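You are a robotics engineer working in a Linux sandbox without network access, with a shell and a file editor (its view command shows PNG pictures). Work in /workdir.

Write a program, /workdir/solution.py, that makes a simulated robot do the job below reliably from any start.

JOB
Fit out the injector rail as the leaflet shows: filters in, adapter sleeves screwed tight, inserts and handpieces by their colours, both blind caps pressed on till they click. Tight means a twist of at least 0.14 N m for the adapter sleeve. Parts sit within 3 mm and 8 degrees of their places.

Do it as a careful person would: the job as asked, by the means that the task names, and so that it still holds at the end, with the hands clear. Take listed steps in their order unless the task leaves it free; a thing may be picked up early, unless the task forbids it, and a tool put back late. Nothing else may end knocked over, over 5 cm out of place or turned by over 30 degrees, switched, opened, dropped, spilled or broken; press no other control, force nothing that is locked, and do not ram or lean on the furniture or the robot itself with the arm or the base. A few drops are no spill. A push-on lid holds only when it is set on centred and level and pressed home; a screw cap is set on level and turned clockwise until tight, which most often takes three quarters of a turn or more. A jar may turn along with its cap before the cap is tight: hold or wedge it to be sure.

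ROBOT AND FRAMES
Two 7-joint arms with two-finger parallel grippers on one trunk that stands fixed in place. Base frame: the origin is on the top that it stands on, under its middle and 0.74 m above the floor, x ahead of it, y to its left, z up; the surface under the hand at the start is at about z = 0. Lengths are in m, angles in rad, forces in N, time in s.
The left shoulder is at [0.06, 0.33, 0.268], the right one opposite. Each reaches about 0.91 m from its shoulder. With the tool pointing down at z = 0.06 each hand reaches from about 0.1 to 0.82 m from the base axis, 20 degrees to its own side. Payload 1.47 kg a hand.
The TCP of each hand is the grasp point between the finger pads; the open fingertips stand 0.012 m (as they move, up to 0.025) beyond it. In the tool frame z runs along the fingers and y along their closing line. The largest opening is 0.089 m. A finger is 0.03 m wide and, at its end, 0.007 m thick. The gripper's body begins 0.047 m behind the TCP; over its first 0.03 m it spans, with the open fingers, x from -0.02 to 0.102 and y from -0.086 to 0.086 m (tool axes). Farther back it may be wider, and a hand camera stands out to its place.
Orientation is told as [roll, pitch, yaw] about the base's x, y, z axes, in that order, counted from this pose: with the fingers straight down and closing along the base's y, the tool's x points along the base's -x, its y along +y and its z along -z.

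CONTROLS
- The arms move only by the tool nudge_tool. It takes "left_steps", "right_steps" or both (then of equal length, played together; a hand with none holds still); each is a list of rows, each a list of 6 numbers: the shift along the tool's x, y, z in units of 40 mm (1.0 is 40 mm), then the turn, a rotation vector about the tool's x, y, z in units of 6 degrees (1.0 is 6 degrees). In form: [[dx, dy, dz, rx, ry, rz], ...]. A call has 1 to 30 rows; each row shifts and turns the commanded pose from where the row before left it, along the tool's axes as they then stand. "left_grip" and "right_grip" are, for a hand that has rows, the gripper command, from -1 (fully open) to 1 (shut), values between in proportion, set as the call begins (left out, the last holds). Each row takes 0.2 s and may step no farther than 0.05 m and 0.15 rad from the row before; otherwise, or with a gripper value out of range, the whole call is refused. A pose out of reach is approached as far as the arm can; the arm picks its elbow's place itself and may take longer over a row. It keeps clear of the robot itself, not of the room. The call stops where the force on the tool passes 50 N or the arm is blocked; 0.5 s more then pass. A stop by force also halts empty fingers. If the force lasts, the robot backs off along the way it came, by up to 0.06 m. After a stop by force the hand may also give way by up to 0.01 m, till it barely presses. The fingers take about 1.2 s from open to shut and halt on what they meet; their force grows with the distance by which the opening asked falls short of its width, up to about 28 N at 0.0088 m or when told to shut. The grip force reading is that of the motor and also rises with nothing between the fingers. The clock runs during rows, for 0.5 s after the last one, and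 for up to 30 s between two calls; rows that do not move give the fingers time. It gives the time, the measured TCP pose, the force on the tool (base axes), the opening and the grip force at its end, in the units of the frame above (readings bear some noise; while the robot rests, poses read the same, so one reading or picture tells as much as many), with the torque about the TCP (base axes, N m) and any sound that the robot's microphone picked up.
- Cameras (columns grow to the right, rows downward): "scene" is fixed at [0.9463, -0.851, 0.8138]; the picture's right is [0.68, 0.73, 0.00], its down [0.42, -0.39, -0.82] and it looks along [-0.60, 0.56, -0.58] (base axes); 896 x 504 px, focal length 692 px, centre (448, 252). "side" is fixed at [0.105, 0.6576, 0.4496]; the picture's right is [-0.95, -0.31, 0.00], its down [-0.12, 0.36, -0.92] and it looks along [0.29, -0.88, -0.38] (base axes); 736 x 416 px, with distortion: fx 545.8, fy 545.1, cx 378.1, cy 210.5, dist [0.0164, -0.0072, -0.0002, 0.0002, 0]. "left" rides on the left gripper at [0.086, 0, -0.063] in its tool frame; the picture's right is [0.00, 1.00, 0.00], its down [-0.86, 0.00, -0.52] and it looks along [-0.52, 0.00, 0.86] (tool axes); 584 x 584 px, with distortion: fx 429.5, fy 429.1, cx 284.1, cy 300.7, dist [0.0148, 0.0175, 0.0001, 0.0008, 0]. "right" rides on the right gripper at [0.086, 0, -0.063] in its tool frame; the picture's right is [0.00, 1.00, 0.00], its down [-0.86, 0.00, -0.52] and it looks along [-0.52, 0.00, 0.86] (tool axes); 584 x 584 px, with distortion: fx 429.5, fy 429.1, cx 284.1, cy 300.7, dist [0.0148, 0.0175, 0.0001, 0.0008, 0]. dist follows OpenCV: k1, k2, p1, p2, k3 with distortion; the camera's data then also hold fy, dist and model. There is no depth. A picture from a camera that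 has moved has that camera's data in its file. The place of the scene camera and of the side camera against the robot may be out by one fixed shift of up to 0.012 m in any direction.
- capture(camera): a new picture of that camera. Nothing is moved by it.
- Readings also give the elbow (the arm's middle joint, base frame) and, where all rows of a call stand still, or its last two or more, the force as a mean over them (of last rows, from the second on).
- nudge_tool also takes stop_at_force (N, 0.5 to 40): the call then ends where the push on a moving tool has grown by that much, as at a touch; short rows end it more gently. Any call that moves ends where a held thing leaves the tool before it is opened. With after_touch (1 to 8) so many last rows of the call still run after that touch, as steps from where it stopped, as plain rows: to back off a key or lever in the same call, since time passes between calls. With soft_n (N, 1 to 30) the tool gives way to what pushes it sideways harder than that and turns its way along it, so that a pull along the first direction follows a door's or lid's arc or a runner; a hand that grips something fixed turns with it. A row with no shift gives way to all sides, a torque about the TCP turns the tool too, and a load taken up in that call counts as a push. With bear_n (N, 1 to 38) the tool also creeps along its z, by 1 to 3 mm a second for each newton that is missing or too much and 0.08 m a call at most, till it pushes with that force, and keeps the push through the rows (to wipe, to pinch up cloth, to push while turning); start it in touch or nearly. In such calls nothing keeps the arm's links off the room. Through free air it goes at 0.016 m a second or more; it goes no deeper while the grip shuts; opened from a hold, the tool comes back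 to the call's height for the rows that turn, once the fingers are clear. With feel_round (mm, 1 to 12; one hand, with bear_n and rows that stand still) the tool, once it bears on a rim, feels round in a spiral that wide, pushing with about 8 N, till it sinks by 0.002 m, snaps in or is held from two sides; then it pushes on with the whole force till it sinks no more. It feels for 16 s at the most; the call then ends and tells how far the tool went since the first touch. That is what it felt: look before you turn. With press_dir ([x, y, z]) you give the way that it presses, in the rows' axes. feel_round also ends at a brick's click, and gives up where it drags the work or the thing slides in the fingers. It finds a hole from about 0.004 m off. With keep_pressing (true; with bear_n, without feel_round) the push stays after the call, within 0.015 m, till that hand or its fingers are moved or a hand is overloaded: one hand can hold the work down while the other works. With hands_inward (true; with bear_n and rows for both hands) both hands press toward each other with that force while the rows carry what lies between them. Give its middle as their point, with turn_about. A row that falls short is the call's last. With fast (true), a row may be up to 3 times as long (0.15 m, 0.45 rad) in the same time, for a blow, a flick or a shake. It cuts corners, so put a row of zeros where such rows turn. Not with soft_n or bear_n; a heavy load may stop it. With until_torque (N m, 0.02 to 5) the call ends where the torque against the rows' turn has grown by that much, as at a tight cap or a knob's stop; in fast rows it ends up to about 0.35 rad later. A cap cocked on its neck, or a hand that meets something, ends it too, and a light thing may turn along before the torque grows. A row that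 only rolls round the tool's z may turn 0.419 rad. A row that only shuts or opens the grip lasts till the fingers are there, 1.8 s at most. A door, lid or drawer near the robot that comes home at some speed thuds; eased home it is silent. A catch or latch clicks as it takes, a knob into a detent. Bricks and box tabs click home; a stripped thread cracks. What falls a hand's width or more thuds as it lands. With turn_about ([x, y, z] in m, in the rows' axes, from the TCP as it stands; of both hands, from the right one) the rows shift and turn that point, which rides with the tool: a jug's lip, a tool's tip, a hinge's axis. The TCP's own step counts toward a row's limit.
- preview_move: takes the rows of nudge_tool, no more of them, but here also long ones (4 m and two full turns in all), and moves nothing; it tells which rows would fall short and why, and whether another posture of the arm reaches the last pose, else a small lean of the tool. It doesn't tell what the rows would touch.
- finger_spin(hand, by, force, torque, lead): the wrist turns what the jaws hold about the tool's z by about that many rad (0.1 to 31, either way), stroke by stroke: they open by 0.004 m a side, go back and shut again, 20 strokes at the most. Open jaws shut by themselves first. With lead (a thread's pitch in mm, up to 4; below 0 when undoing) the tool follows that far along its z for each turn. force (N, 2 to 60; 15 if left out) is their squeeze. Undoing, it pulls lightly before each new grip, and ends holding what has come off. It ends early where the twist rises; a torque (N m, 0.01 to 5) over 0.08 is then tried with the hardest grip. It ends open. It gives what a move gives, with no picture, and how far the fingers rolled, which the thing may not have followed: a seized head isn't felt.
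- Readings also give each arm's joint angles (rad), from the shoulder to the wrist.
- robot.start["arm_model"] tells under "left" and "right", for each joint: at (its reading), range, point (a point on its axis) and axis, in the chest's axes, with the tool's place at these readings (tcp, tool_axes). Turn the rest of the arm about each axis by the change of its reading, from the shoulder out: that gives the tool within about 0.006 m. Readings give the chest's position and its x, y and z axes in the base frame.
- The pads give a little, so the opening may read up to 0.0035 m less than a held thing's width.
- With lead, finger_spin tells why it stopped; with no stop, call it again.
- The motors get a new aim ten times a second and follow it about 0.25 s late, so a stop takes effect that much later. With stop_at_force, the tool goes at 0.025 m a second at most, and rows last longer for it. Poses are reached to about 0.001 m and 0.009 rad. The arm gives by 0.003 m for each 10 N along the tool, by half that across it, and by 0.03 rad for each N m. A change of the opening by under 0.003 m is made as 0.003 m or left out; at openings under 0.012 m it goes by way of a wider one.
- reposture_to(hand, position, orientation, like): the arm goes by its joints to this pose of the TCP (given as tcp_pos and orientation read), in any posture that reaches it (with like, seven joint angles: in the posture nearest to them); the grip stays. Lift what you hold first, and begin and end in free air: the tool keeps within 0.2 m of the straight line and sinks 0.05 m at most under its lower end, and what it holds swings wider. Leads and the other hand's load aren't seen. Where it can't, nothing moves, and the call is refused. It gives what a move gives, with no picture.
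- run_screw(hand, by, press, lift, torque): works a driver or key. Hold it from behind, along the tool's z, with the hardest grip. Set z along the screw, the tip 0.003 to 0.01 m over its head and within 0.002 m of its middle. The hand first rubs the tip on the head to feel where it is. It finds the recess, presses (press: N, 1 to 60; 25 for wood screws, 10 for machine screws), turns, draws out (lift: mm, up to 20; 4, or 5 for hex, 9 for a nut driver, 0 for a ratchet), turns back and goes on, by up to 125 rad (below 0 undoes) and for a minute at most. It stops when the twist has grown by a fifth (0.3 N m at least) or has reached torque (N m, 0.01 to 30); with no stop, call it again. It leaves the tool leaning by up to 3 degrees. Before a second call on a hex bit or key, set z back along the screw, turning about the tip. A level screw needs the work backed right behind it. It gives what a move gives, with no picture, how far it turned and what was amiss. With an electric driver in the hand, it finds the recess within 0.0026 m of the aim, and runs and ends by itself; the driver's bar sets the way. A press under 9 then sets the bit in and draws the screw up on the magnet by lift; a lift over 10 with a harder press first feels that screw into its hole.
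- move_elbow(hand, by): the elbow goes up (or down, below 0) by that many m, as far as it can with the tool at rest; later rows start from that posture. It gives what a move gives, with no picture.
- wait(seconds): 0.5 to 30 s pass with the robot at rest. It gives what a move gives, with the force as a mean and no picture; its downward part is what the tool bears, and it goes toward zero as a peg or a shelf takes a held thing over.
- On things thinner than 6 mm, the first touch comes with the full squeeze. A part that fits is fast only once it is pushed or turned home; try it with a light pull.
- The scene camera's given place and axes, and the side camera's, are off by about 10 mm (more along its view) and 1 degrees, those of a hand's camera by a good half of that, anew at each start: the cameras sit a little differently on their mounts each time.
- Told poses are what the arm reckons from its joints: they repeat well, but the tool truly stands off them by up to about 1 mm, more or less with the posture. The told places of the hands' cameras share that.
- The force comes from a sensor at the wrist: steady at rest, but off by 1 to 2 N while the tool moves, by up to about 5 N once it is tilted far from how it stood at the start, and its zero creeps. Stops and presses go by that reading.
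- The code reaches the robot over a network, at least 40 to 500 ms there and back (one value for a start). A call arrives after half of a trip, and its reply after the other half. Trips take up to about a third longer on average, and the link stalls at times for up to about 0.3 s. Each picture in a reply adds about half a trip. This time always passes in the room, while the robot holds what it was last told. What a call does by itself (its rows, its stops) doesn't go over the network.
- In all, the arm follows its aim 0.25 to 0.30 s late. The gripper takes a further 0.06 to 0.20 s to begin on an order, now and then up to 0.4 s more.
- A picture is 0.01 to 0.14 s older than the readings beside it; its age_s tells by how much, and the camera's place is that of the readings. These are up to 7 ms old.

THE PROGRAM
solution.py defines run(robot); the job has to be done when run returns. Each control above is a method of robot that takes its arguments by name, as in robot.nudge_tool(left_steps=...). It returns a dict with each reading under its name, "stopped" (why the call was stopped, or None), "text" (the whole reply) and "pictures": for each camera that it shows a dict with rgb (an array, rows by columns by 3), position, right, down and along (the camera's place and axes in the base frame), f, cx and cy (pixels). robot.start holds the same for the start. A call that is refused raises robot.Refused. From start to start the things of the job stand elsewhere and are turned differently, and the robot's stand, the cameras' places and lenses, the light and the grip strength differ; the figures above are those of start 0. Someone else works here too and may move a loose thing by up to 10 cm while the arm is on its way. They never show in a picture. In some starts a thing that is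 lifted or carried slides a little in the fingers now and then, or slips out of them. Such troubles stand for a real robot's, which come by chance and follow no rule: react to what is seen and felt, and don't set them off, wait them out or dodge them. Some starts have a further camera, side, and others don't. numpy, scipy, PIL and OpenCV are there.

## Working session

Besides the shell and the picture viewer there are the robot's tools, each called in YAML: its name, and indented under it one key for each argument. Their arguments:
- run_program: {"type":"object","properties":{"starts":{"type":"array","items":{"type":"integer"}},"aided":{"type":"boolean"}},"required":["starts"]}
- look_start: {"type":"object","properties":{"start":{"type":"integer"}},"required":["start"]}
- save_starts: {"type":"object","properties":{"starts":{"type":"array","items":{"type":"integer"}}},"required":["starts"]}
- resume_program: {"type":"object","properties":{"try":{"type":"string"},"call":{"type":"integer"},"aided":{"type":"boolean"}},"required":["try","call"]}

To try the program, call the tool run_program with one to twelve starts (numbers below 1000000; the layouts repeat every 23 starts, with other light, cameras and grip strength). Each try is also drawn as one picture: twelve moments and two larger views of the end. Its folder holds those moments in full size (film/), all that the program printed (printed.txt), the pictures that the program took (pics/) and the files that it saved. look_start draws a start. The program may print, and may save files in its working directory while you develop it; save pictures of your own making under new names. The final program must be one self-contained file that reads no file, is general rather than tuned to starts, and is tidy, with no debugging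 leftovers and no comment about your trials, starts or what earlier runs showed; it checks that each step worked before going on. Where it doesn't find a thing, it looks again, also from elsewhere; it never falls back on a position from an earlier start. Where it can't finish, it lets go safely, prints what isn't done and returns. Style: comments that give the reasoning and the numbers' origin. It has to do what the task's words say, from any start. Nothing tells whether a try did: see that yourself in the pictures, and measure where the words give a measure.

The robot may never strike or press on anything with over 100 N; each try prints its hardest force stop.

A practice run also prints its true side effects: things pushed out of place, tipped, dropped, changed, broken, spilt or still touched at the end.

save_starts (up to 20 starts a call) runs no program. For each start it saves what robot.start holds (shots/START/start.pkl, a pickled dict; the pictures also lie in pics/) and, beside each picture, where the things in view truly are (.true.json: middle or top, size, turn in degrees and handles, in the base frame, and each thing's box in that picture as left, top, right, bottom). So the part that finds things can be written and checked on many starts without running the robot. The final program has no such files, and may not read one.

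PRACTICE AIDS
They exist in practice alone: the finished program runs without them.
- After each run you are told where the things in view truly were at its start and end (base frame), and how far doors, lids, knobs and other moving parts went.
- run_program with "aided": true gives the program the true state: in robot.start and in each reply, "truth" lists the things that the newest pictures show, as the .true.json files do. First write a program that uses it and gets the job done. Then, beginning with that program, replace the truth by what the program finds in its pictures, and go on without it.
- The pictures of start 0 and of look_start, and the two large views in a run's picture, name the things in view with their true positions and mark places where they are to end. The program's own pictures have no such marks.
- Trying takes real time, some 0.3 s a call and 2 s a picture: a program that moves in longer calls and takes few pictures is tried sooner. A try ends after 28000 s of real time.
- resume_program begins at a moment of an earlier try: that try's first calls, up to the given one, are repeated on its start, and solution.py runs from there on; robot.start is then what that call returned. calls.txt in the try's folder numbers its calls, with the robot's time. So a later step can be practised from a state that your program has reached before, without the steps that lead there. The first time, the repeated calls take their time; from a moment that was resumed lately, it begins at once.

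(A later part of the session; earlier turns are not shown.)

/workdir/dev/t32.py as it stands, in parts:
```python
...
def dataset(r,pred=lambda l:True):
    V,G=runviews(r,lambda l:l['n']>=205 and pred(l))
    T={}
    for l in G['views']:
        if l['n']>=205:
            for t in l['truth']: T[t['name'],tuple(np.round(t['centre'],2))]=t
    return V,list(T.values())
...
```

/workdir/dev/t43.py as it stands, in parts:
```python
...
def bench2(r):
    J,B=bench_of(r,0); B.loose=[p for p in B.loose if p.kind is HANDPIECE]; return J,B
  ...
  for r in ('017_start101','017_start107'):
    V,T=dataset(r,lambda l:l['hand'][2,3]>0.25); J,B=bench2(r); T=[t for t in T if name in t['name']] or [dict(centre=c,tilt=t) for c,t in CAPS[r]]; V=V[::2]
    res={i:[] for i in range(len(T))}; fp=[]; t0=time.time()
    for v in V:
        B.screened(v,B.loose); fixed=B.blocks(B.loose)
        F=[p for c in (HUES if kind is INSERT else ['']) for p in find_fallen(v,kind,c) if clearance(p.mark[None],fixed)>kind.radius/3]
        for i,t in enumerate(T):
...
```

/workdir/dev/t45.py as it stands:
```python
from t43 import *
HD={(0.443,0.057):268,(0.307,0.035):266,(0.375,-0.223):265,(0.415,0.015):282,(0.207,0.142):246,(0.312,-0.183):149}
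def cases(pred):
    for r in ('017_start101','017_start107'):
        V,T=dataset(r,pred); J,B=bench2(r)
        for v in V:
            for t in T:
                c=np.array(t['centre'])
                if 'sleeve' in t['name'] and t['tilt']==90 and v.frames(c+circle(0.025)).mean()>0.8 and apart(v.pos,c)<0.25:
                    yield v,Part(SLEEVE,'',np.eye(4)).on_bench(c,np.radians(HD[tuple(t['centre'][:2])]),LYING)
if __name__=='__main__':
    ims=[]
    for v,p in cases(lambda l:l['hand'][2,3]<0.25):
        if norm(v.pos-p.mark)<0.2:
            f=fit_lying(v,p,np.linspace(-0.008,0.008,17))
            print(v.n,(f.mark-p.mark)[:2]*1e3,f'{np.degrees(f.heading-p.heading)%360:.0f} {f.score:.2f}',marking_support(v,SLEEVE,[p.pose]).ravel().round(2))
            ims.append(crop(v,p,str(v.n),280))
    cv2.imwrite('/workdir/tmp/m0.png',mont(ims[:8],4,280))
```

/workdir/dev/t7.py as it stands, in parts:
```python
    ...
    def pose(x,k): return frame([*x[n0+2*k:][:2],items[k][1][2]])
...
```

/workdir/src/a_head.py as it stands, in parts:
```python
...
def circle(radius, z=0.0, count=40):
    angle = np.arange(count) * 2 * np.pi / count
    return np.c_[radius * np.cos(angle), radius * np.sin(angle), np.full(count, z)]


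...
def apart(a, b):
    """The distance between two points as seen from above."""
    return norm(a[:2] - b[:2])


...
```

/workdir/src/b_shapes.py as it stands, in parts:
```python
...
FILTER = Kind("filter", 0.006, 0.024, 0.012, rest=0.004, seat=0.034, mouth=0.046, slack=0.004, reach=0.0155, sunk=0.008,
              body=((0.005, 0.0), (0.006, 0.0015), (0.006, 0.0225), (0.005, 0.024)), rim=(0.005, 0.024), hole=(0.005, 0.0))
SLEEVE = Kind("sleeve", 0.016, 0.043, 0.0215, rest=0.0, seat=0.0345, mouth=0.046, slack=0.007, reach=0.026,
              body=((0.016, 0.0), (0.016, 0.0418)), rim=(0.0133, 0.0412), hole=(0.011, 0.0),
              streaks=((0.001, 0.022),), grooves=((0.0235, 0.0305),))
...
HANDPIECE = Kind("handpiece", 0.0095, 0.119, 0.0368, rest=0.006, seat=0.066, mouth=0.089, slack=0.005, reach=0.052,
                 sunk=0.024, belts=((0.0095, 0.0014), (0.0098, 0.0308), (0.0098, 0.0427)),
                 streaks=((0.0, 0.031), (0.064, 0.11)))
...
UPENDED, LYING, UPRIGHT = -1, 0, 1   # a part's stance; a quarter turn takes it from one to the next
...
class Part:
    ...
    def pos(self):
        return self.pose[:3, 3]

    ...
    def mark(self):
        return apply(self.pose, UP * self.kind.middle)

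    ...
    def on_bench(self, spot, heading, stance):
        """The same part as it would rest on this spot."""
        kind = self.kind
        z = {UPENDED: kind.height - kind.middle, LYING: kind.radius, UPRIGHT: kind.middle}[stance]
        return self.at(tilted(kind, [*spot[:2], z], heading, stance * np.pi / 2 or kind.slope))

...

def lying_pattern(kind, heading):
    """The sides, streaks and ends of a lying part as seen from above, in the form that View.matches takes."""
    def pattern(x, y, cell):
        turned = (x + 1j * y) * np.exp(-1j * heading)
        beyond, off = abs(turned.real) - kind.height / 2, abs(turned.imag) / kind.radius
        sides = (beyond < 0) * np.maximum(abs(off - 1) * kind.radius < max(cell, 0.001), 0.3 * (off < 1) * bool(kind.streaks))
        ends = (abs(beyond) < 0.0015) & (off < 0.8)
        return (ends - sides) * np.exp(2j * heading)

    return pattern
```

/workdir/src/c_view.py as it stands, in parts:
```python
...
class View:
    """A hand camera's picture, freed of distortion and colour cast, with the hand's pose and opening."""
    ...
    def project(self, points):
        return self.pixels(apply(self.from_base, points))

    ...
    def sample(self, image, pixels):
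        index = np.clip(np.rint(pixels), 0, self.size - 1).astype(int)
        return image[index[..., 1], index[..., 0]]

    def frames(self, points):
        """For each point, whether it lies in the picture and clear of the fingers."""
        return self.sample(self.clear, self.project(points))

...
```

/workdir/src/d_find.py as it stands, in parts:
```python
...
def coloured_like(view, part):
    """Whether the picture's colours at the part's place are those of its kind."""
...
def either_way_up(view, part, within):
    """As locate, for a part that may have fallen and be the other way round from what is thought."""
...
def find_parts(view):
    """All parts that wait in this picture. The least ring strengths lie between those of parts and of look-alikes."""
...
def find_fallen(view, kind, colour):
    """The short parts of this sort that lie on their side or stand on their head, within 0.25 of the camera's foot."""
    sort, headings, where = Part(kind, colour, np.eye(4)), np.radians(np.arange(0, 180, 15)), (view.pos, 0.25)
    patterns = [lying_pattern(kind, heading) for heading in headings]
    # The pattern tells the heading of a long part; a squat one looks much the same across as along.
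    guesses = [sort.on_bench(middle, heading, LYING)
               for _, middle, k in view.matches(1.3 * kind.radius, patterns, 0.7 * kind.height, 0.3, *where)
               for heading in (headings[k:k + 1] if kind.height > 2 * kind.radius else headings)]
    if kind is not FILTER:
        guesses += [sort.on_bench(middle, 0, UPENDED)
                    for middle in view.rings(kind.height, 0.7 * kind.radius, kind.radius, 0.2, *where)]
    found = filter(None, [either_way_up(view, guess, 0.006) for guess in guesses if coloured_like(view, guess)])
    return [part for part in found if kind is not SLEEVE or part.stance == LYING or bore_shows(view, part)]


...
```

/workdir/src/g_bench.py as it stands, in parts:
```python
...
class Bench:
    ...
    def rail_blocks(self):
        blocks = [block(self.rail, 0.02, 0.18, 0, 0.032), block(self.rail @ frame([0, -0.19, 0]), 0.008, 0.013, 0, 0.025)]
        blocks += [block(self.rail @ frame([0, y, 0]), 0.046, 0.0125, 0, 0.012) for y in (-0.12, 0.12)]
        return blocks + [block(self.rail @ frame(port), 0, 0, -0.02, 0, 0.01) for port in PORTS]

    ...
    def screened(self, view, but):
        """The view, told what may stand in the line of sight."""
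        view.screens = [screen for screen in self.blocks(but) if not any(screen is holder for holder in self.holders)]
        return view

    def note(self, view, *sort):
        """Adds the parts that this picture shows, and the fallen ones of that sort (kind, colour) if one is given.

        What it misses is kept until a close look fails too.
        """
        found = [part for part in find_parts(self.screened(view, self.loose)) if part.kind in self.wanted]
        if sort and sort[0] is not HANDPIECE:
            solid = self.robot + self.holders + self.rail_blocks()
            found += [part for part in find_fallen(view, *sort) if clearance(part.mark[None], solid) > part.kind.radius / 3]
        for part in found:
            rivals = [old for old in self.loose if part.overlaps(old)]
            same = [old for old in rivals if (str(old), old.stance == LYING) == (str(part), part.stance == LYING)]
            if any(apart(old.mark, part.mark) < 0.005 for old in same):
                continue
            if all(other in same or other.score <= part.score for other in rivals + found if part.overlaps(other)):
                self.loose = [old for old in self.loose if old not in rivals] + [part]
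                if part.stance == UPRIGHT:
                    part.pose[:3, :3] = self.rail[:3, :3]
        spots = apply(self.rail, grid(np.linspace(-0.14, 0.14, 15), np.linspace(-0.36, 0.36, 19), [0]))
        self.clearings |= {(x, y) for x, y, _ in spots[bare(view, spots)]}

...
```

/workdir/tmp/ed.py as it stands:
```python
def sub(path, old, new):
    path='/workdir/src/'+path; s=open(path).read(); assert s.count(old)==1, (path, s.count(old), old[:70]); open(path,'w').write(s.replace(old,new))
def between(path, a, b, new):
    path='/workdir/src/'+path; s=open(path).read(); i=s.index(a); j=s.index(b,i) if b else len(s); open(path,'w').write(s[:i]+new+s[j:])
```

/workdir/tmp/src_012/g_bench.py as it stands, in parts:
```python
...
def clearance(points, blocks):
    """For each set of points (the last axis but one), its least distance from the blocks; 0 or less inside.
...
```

View /workdir/tmp/m0.png

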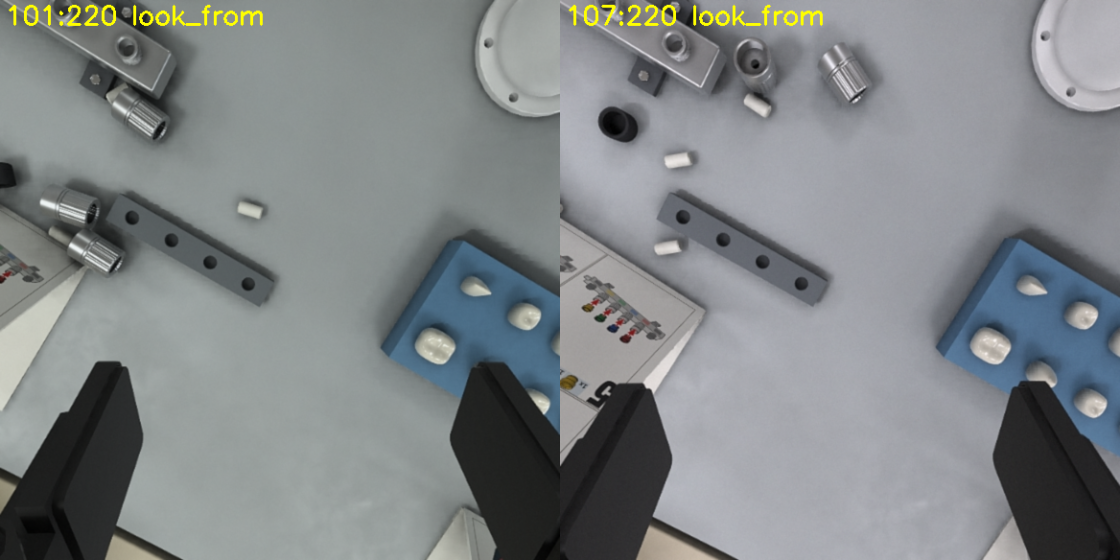

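```bash
cd /workdir/tmp && python3 - <<'E'
from ed import *
between('b_shapes.py','def lying_pattern(',None,'''def lying_pattern(kind, heading):
    """A lying part as seen from above, in the form that View.matches takes: sides and streaks that stop at its ends."""
    def pattern(x, y, cell):
        turned = (x + 1j * y) * np.exp(-1j * heading)
        beyond, off = abs(turned.real) - kind.height / 2, abs(turned.imag) / kind.radius
        along = np.maximum(abs(off - 1) * kind.radius < max(cell, 0.001), 0.3 * (off < 1) * bool(kind.streaks))
        along = along * np.select([beyond < 0, beyond < 0.002, beyond < 0.007], [1, 0, -1.5])
        return (((abs(beyond) < 0.0015) & (off < 0.8)) - along) * np.exp(2j * heading)

    return pattern
''')
p='d_find.py'
sub(p,'patterns, 0.7 * kind.height, 0.3, *where)','patterns, kind.height / 2 + 0.007, 0.2, *where)')
sub(p,'''    found = filter(None, [either_way_up(view, guess, 0.006) for guess in guesses if coloured_like(view, guess)])
''','''    # Model teeth and the corners of their block have bright colour round them.
    found = filter(None, [either_way_up(view, guess, 0.006) for guess in guesses if coloured_like(view, guess)
                          and view.sample(view.vivid, view.project(guess.mark + circle(0.026))).mean() < 0.3])
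''')
p='g_bench.py'
between(p,'        found = [part for part in find_parts','        for part in found:','''        found = find_parts(self.screened(view, self.loose))
        if sort and sort[0] is not HANDPIECE:
            found += find_fallen(view, *sort)
        solid = self.robot + self.holders + self.rail_blocks()
        found = [part for part in found
                 if part.kind in self.wanted and clearance(part.mark[None], solid) > part.kind.radius - 0.005]
''')
E
cd ../dev; sed -i 's/if clearance(p.mark\[None\],fixed)>kind.radius\/3/if clearance(p.mark[None],fixed)>kind.radius-0.005/; s/fixed=B.blocks(B.loose)/fixed=B.robot+B.holders+B.rail_blocks()/; s/V=V\[::2\]/V=V[:8]+V[8::3]/' t43.py; python3 t43.py sleeve > /tmp/g.txt & python3 t43.py filter | cut -c1-260; wait;  cut -c1-260 /tmp/g.txt
```

```text
filter [0.447, 0.016, 0.006] 90 MISS217s MISS220s MISS248s
filter [0.33, 0.166, 0.006] 90 L102/2/0.6 L104/3/0.6 L102/2/0.7
filter [0.298, 0.004, 0.006] 90 MISS207s MISS215s MISS217s MISS220s MISS248s
filter [0.419, -0.177, 0.006] 90 L158/2/0.6 L152/0/0.5 L156/2/0.5
FP 0  0.5s
filter [0.45, -0.052, 0.006] 90 L83/2/0.7 L87/1/0.8 MISS223s L84/0/0.6 L87/1/0.7
filter [0.43, 0.068, 0.006] 90 L130/2/0.8 L133/0/0.5 L133/2/0.5
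filter [0.35, 0.039, 0.006] 90 MISS207 L136/1/0.6 L130/1/0.6 MISS223 L129/1/0.6 L128/1/0.6
filter [0.267, 0.082, 0.006] 90 MISS207 MISS210 L88/1/0.5 L86/1/0.8 L96/2/0.6
FP 1 229:L[ 0.32 -0.18]0.79 0.5s
sleeve [0.443, 0.057, 0.015] 90 L87/1/0.7 L-93/2/0.8 L-94/6/0.3
sleeve [0.307, 0.035, 0.015] 90 L83/2/0.6 L-90/3/0.5 L-96/2/0.7 L-95/7/0.4
sleeve [0.375, -0.223, 0.015] 90 L-96/6/0.6 L-94/4/0.6 L-99/6/0.5 MISS217
sleeve [0.415, 0.015, 0.015] 90 L-79/9/0.6 L-78/1/0.7 L102/1/0.7 L-78/2/0.7 L-78/1/0.7
FP 4 205:L[ 0.35 -0.22]0.46 220:L[0.43 0.01]0.35 220:L[0.4  0.03]0.33 248:L[0.44 0.03]0.36 1.4s
sleeve [0.207, 0.142, 0.016] 90 L-115/1/0.6 L-117/6/0.6 L-113/6/0.6 L-123/12/0.3 MISS284
sleeve [0.435, -0.093, 0.022] 180 I-0/0/0.7 I-0/1/0.6 I-0/1/0.6 I-0/1/0.5
sleeve [0.241, 0.07, 0.022] 0 U0/1/0.5 U0/0/0.6 U0/2/0.5 U0/0/0.7 U0/2/0.7
sleeve [0.312, -0.183, 0.015] 90 L148/5/0.5 L146/4/0.5 L150/1/0.5 L150/4/0.4
FP 2 210:L[0.27 0.08]0.31 229:L[ 0.45 -0.06]0.31 1.2s
```

```bash
cd /workdir/dev; cat > t49.py <<'E'
from t45 import *
HF={(0.447,0.016):85,(0.33,0.166):102,(0.298,0.004):151,(0.419,-0.177):153,(0.45,-0.052):85,(0.43,0.068):131,(0.35,0.039):130,(0.267,0.082):87}
rng=np.random.default_rng(0)
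for r in ('017_start101','017_start107'):
    V,T=dataset(r,lambda l:l['hand'][2,3]<0.25); J,B=bench2(r)
    for v in V:
        for t in T:
            c=np.array(t['centre']); key=tuple(t['centre'][:2])
            if not (norm(v.pos-c)<0.21 and v.frames(c+circle(0.015)).mean()>0.8 and apart(v.pos,c)<1.5*v.pos[2]): continue
            if key in HD: p=Part(SLEEVE,'',np.eye(4)).on_bench(c,np.radians(HD[key]),LYING); e=0.005
            elif key in HF: p=Part(FILTER,'',np.eye(4)).on_bench(c,np.radians(HF[key]),LYING); e=0.002
            elif 'sleeve' in t['name']: p=Part(SLEEVE,'',np.eye(4)).on_bench(c,0,1 if t['tilt']==0 else -1); e=0.002
            else: continue
            out=[]; t0=time.time()
            for k in range(4):
                g=p.on_bench(c+rng.normal(size=3)*e,p.heading+rng.normal()*0.08*(p.stance==0)+np.pi*(k%2)*(p.kind is SLEEVE),p.stance*(-1)**k)
                s=either_way_up(v,g,0.014); out.append(f'{apart(s.mark,c)*1e3:.0f}/{np.degrees(np.arccos(min(1,s.pose[:3,2]@p.pose[:3,2]))):.0f}/{s.score:.2f}' if s else 'none')
            print(v.n,p,p.stance,key,f'{np.degrees(np.arctan2(apart(v.pos,c),v.pos[2])):.0f}deg',*out,f'{(time.time()-t0)/4:.1f}s')
E
python3 t49.py
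```

```text
238 filter 0 (0.33, 0.166) 29deg 1/1/0.71 1/1/0.71 1/1/0.69 1/1/0.70 0.2s
250 filter 0 (0.298, 0.004) 29deg none none none none 0.2s
250 sleeve 0 (0.307, 0.035) 19deg 1/2/0.74 1/2/0.74 1/2/0.74 1/2/0.74 0.4s
274 filter 0 (0.447, 0.016) 33deg 1/1/0.67 1/1/0.67 1/1/0.67 1/1/0.67 0.2s
274 sleeve 0 (0.443, 0.057) 28deg 2/1/0.73 2/1/0.71 2/1/0.71 2/0/0.73 0.4s
274 sleeve 0 (0.415, 0.015) 27deg 1/1/0.60 1/1/0.60 1/1/0.60 1/1/0.60 0.4s
280 filter 0 (0.298, 0.004) 35deg none none none none 0.2s
280 sleeve 0 (0.307, 0.035) 28deg 1/2/0.68 1/2/0.68 1/2/0.68 1/2/0.68 0.4s
292 filter 0 (0.447, 0.016) 23deg none none none none 0.2s
292 sleeve 0 (0.443, 0.057) 12deg 1/1/0.76 1/0/0.51 1/0/0.51 1/2/0.78 0.4s
292 sleeve 0 (0.415, 0.015) 28deg 0/1/0.50 0/1/0.51 0/1/0.50 0/1/0.53 0.4s
225 filter 0 (0.45, -0.052) 8deg none none none none 0.2s
225 sleeve -1 (0.435, -0.093) 16deg 1/0/0.38 0/0/0.46 0/0/0.46 0/0/0.46 0.1s
231 sleeve 0 (0.312, -0.183) 30deg none 3/5/0.35 none none 0.4s
237 filter 0 (0.35, 0.039) 55deg 1/3/0.58 1/3/0.56 1/3/0.57 1/3/0.56 0.2s
262 filter 0 (0.267, 0.082) 29deg 0/0/0.61 0/2/0.60 1/1/0.56 0/2/0.63 0.2s
274 sleeve 0 (0.207, 0.142) 10deg 0/0/0.78 1/0/0.78 0/0/0.78 1/0/0.78 0.4s
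274 sleeve 1 (0.241, 0.07) 16deg none none none none 0.0s
280 filter 0 (0.45, -0.052) 16deg 1/1/0.60 1/1/0.58 1/1/0.58 1/10/0.53 0.2s
280 sleeve -1 (0.435, -0.093) 9deg 1/0/0.42 1/0/0.42 1/0/0.42 1/0/0.42 0.1s
286 filter 0 (0.35, 0.039) 41deg 0/2/0.71 0/2/0.70 0/2/0.70 0/2/0.70 0.2s
286 filter 0 (0.267, 0.082) 22deg 1/0/0.83 1/0/0.83 1/0/0.83 1/0/0.83 0.2s
286 sleeve 0 (0.207, 0.142) 18deg 0/0/0.65 0/0/0.63 0/0/0.63 9/179/0.38 0.4s
286 sleeve 1 (0.241, 0.07) 26deg 1/0/0.72 1/0/0.72 1/0/0.72 1/0/0.72 0.0s
292 sleeve 0 (0.312, -0.183) 27deg 0/6/0.69 0/5/0.69 0/5/0.69 0/5/0.69 0.4s
```

```bash
cd /workdir && ls && wc -l src/*.py && cat build.sh && cat src/a_head.py src/b_shapes.py
```

```text
build.sh
dev
pics
runs
shots
solution.py
src
start0
tmp
tools_mont.py
  104 src/a_head.py
  162 src/b_shapes.py
  158 src/c_view.py
  253 src/d_find.py
  144 src/e_calibrate.py
  223 src/f_arm.py
  122 src/g_bench.py
  257 src/h_plan.py
  423 src/i_job.py
 1846 total
#!/bin/bash
cd /workdir; cat src/[a-y]_*.py > solution.py; [ "$1" = final ] || cat dev/tail.py >> solution.py; python3 -c "import ast;ast.parse(open('solution.py').read())"; wc -l solution.py
"""Fits out the injector rail as its leaflet shows.

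Everything is found with the two hand cameras. Each camera is first calibrated against its own
fingers, then the bench is surveyed from above, and the parts go on in the leaflet's order: filters,
sleeves, blind caps, inserts, handpieces. Each part is looked at again just before it is taken,
measured in the fingers, lowered by touch, and checked afterwards.

Lengths are in m, angles in rad, forces in N. A pose is a 4 x 4 matrix. A part's own frame has its
origin in the middle of its underside and z up along its axis.
"""
from dataclasses import dataclass
from functools import lru_cache
from itertools import combinations, islice, product

import cv2
import numpy as np
from numpy.linalg import inv, norm
from scipy import ndimage
from scipy.optimize import least_squares
from scipy.spatial import ConvexHull
from scipy.spatial.transform import Rotation

UP = np.array([0.0, 0.0, 1.0])


def frame(shift=(0, 0, 0), turn=(0, 0, 0)):
    """The pose with this origin and this rotation vector."""
    pose = np.eye(4)
    pose[:3, :3] = cv2.Rodrigues(np.array(turn, float))[0]
    pose[:3, 3] = shift
    return pose


def apply(pose, points):
    return np.asarray(points) @ pose[:3, :3].T + pose[:3, 3]


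def circle(radius, z=0.0, count=40):
    angle = np.arange(count) * 2 * np.pi / count
    return np.c_[radius * np.cos(angle), radius * np.sin(angle), np.full(count, z)]


def grid(*axes):
    return np.stack(np.meshgrid(*axes, indexing="ij"), -1).reshape(-1, len(axes))


def raised(pose, height):
    return frame([0, 0, height]) @ pose


def apart(a, b):
    """The distance between two points as seen from above."""
    return norm(a[:2] - b[:2])


def yaw_of(pose):
    return np.arctan2(-pose[0, 1], pose[1, 1])


def turn_between(a, b):
    return Rotation.from_matrix(a[:3, :3].T @ b[:3, :3]).as_rotvec()


def block(pose, half_x, half_y, low, high, rounding=0.0):
    """A box about the pose's z axis, grown sideways by rounding (a cylinder if it is only that)."""
    return inv(pose @ frame([0, 0, (low + high) / 2])), np.array([half_x, half_y, (high - low) / 2]), rounding


def clearance(points, blocks, enough=0.06):
    """For each set of points (the last axis but one), its least distance from the blocks; 0 or less inside.

    Heights are known better than places, so a gap above a block counts double.
    """
    least, flat = np.full(points.shape[:-2], enough), points.reshape(-1, 3)
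    corners = grid(*np.c_[flat.min(0), flat.max(0)])
    for into, half, rounding in blocks:
        bounds = apply(into, corners)
        if (np.maximum(bounds.min(0), -bounds.max(0)) < half + rounding + enough).all():
            out = np.maximum(abs(apply(into, points)) - half, 0)
            side = np.hypot(out[..., 0], out[..., 1]) - rounding
            distance = np.where(out[..., 2] > 0, np.hypot(np.maximum(side, 0), 2 * out[..., 2]), side)
            least = np.minimum(least, distance.min(-1))
    return least


class Setback(Exception):
    """A step did not go as planned; the part is tried again from a fresh look, and in another way."""


class Upset(Setback):
    """Something has moved or slipped; the way it was tried was not to blame."""


class Loss(Upset):
    """The part has left the fingers."""


# The hand camera in the tool frame, as the robot's description gives it (tilted by 31.16 degrees).
CAMERA = frame([0.086, 0, -0.063], [0, -np.radians(31.16), 0]) @ frame(turn=[0, 0, np.pi / 2])


def tip_depth(width):
    """How far the fingertips stand beyond the TCP: 0.012 when open, on links 0.055 long."""
    return np.sqrt(0.055 ** 2 - (width / 2 - 0.009) ** 2) - 0.030


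# ---------------------------------------------------------------------------------------------
# What the things look like. All sizes were measured in close, calibrated hand-camera pictures.
# ---------------------------------------------------------------------------------------------

@dataclass(frozen=True)
class Kind:
    name: str
    radius: float
    height: float
    middle: float       # height of the point by which it is found: its middle, or that of a handpiece's coloured band
    rest: float         # height of its underside where it waits (on the bench or in its holder)
    seat: float         # height of its underside once it is fitted
    mouth: float        # height of the rim that it goes into or onto
    slack: float        # first touch no higher than this above the seat: it is in, not on that rim
    reach: float        # how far above its underside the fingertips end when they take it
    body: tuple = ()    # (radius, z) of the circles that make its silhouette
    belts: tuple = ()   # circles round its side, of which only the near half shows
    rim: tuple = ()     # the circle that shows on its upper end
    hole: tuple = ()    # and the one on its underside
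    streaks: tuple = ()  # stretches of its side where lines run along it
    grooves: tuple = ()  # and where they run round it
    sunk: float = 0.0   # how deep it stands in its holder
    slope: float = 0.0  # how its axis rises when it lies on its side
    squash: float = 0.0  # rubber is held this much under its width, all else with a full squeeze


FILTER = Kind("filter", 0.006, 0.024, 0.012, rest=0.004, seat=0.034, mouth=0.046, slack=0.004, reach=0.0155, sunk=0.008,
              body=((0.005, 0.0), (0.006, 0.0015), (0.006, 0.0225), (0.005, 0.024)), rim=(0.005, 0.024), hole=(0.005, 0.0))
SLEEVE = Kind("sleeve", 0.016, 0.043, 0.0215, rest=0.0, seat=0.0345, mouth=0.046, slack=0.007, reach=0.026,
              body=((0.016, 0.0), (0.016, 0.0418)), rim=(0.0133, 0.0412), hole=(0.011, 0.0),
              streaks=((0.001, 0.022),), grooves=((0.0235, 0.0305),))
CAP = Kind("cap", 0.014, 0.019, 0.0095, rest=0.0, seat=0.034, mouth=0.046, slack=0.009, reach=0.006, squash=0.004,
           body=((0.014, 0.0005), (0.014, 0.0184)))
INSERT = Kind("insert", 0.016, 0.026, 0.013, rest=0.0, seat=0.063, mouth=0.0775, slack=0.006, reach=0.0165, squash=0.004,
              body=((0.0123, 0.0017), (0.0159, 0.0157), (0.0159, 0.0259)), rim=(0.01, 0.0246), slope=0.26)
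HANDPIECE = Kind("handpiece", 0.0095, 0.119, 0.0368, rest=0.006, seat=0.066, mouth=0.089, slack=0.005, reach=0.052,
                 sunk=0.024, belts=((0.0095, 0.0014), (0.0098, 0.0308), (0.0098, 0.0427)),
                 streaks=((0.0, 0.031), (0.064, 0.11)))

HUES = {"red": 0, "yellow": 47, "green": 138, "blue": 218}   # degrees, with the bench taken as grey
PORTS = np.array([[0, 0.06 * (2.5 - k), 0.0455] for k in range(6)])   # their rims, in the rail's frame
UPENDED, LYING, UPRIGHT = -1, 0, 1   # a part's stance; a quarter turn takes it from one to the next


@dataclass(eq=False)
class Part:
    kind: Kind
    colour: str     # a key of HUES, or "" for filters, sleeves and caps
    pose: np.ndarray
    score: float = 0.0

    @property
    def pos(self):
        return self.pose[:3, 3]

    @property
    def mark(self):
        return apply(self.pose, UP * self.kind.middle)

    @property
    def stance(self):
        return round(self.pose[2, 2])

    @property
    def heading(self):
        """As seen from above: where its own x points if it is upright, and its upper end if it is lying."""
        return yaw_of(self.pose)

    def overlaps(self, other):
        return apart(self.mark, other.mark) < self.kind.radius + other.kind.radius - 0.004

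    def at(self, pose):
        return Part(self.kind, self.colour, pose)

    def on_bench(self, spot, heading, stance):
        """The same part as it would rest on this spot."""
        kind = self.kind
        z = {UPENDED: kind.height - kind.middle, LYING: kind.radius, UPRIGHT: kind.middle}[stance]
        return self.at(tilted(kind, [*spot[:2], z], heading, stance * np.pi / 2 or kind.slope))

    def __str__(self):
        return f"{self.colour} {self.kind.name}".strip()


def tilted(kind, mark, heading, rise):
    """The pose of a part with its middle at the mark and its axis rising by that angle towards heading."""
    return frame(mark, UP * heading) @ frame(turn=[0, np.pi / 2 - rise, 0]) @ frame(-UP * kind.middle)


def strokes(lines, step):
    """Points and tangents along straight edges; the ends are left out, as corners are rounded."""
    points, tangents = [], []
    for a, b in np.array(lines, float):
        count = max(2, int(norm(b - a) / step))
        points.append(a + (b - a) * np.linspace(0.15, 0.85, count)[:, None])
        tangents.append(np.tile((b - a) / norm(b - a), (count, 1)))
    return np.vstack(points), np.vstack(tangents)


def finger_outline(width):
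    """The fingers' edges that the hand camera sees against the bench, in the tool frame."""
    y, z = width / 2, tip_depth(width) - 0.0025
    lines = [[(0.016, y + 0.002, z), (0.016, y + 0.0069, z)],
             [(0.016, y + 0.0069, z), (0.016, y + 0.0069, z - 0.014)],
             [(0.0145, y, z + 0.0012), (-0.0145, y, z + 0.0012)],
             [(-0.0145, y, z + 0.0012), (-0.0145, y, z - 0.03)]]
    if width < 0.05:   # only then does the block on a finger's back stand out from behind it
        lines += [[(0.0082, y + 0.0095, z - 0.0092), (0.0082, y + 0.0138, z - 0.0092)],
                  [(0.0082, y + 0.0138, z - 0.0092), (0.0082, y + 0.0138, z - 0.027)]]
    return strokes(np.concatenate([lines, np.multiply(lines, [1, -1, 1])]), 0.0015)


def part_outline(kind, eye):
    """Points and tangents of the edges that a camera at eye sees of a part; all in the part's frame."""
    along = np.cross(UP, circle(1.0))
    off_axis = norm(eye[:2])

    def sides(circles):
        """The two lines where the sight grazes each straight stretch between these circles."""
        return [strokes([[(r * np.cos(a), r * np.sin(a), z) for z in (low, high)]], 0.003)
                for (r, low), (upper_r, high) in zip(circles, circles[1:]) if abs(r - upper_r) < 0.0005 and off_axis > r
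                for a in np.arctan2(eye[1], eye[0]) + np.arccos(r / off_axis) * np.array([-1, 1])]

    near = circle(1.0) @ eye > 0.25 * off_axis
    pieces = [(circle(*ring), along) for ring, end in ((kind.rim, 1), (kind.hole, -1))
              if ring and end * (eye[2] - ring[1]) > 0.3 * off_axis]
    pieces += [(circle(r, z)[near], along[near]) for r, z in kind.belts] + sides(kind.belts)
    if kind.body:
        points, tangents = map(np.vstack, zip(*[(circle(r, z), along) for r, z in kind.body], *sides(kind.body)))
        # The silhouette is what lies on the convex hull as seen from the eye.
        seen = (points - eye) @ np.linalg.svd([eye])[2].T
        flat = seen[:, 1:] / seen[:, :1]
        faces = ConvexHull(flat).equations
        outer = (flat @ faces[:, :2].T + faces[:, 2]).max(1) > -1e-4
        pieces.append((points[outer], tangents[outer]))
    return tuple(map(np.vstack, zip(*pieces)))


def markings(kind, eye):
    """The lines on a part's steel where it faces the eye: points and tangents of the streaks, and of the grooves."""
    ring = circle(kind.radius, count=24)
    ring = ring[ring @ eye > 0.8 * kind.radius * norm(eye[:2])]
    found = []
    for stretches, tangents in ((kind.streaks, np.tile(UP, (len(ring), 1))), (kind.grooves, np.cross(UP, ring) / kind.radius)):
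        levels = [z for low, high in stretches for z in np.arange(low + 0.001, high, 0.0015)]
        if levels:
            found.append((np.vstack([ring + UP * z for z in levels]), np.tile(tangents, (len(levels), 1))))
    return found


def lying_pattern(kind, heading):
    """A lying part as seen from above, in the form that View.matches takes: sides and streaks that stop at its ends."""
    def pattern(x, y, cell):
        turned = (x + 1j * y) * np.exp(-1j * heading)
        beyond, off = abs(turned.real) - kind.height / 2, abs(turned.imag) / kind.radius
        along = np.maximum(abs(off - 1) * kind.radius < max(cell, 0.001), 0.3 * (off < 1) * bool(kind.streaks))
        along = along * np.select([beyond < 0, beyond < 0.002, beyond < 0.007], [1, 0, -1.5])
        return (((abs(beyond) < 0.0015) & (off < 0.8)) - along) * np.exp(2j * heading)

    return pattern
```

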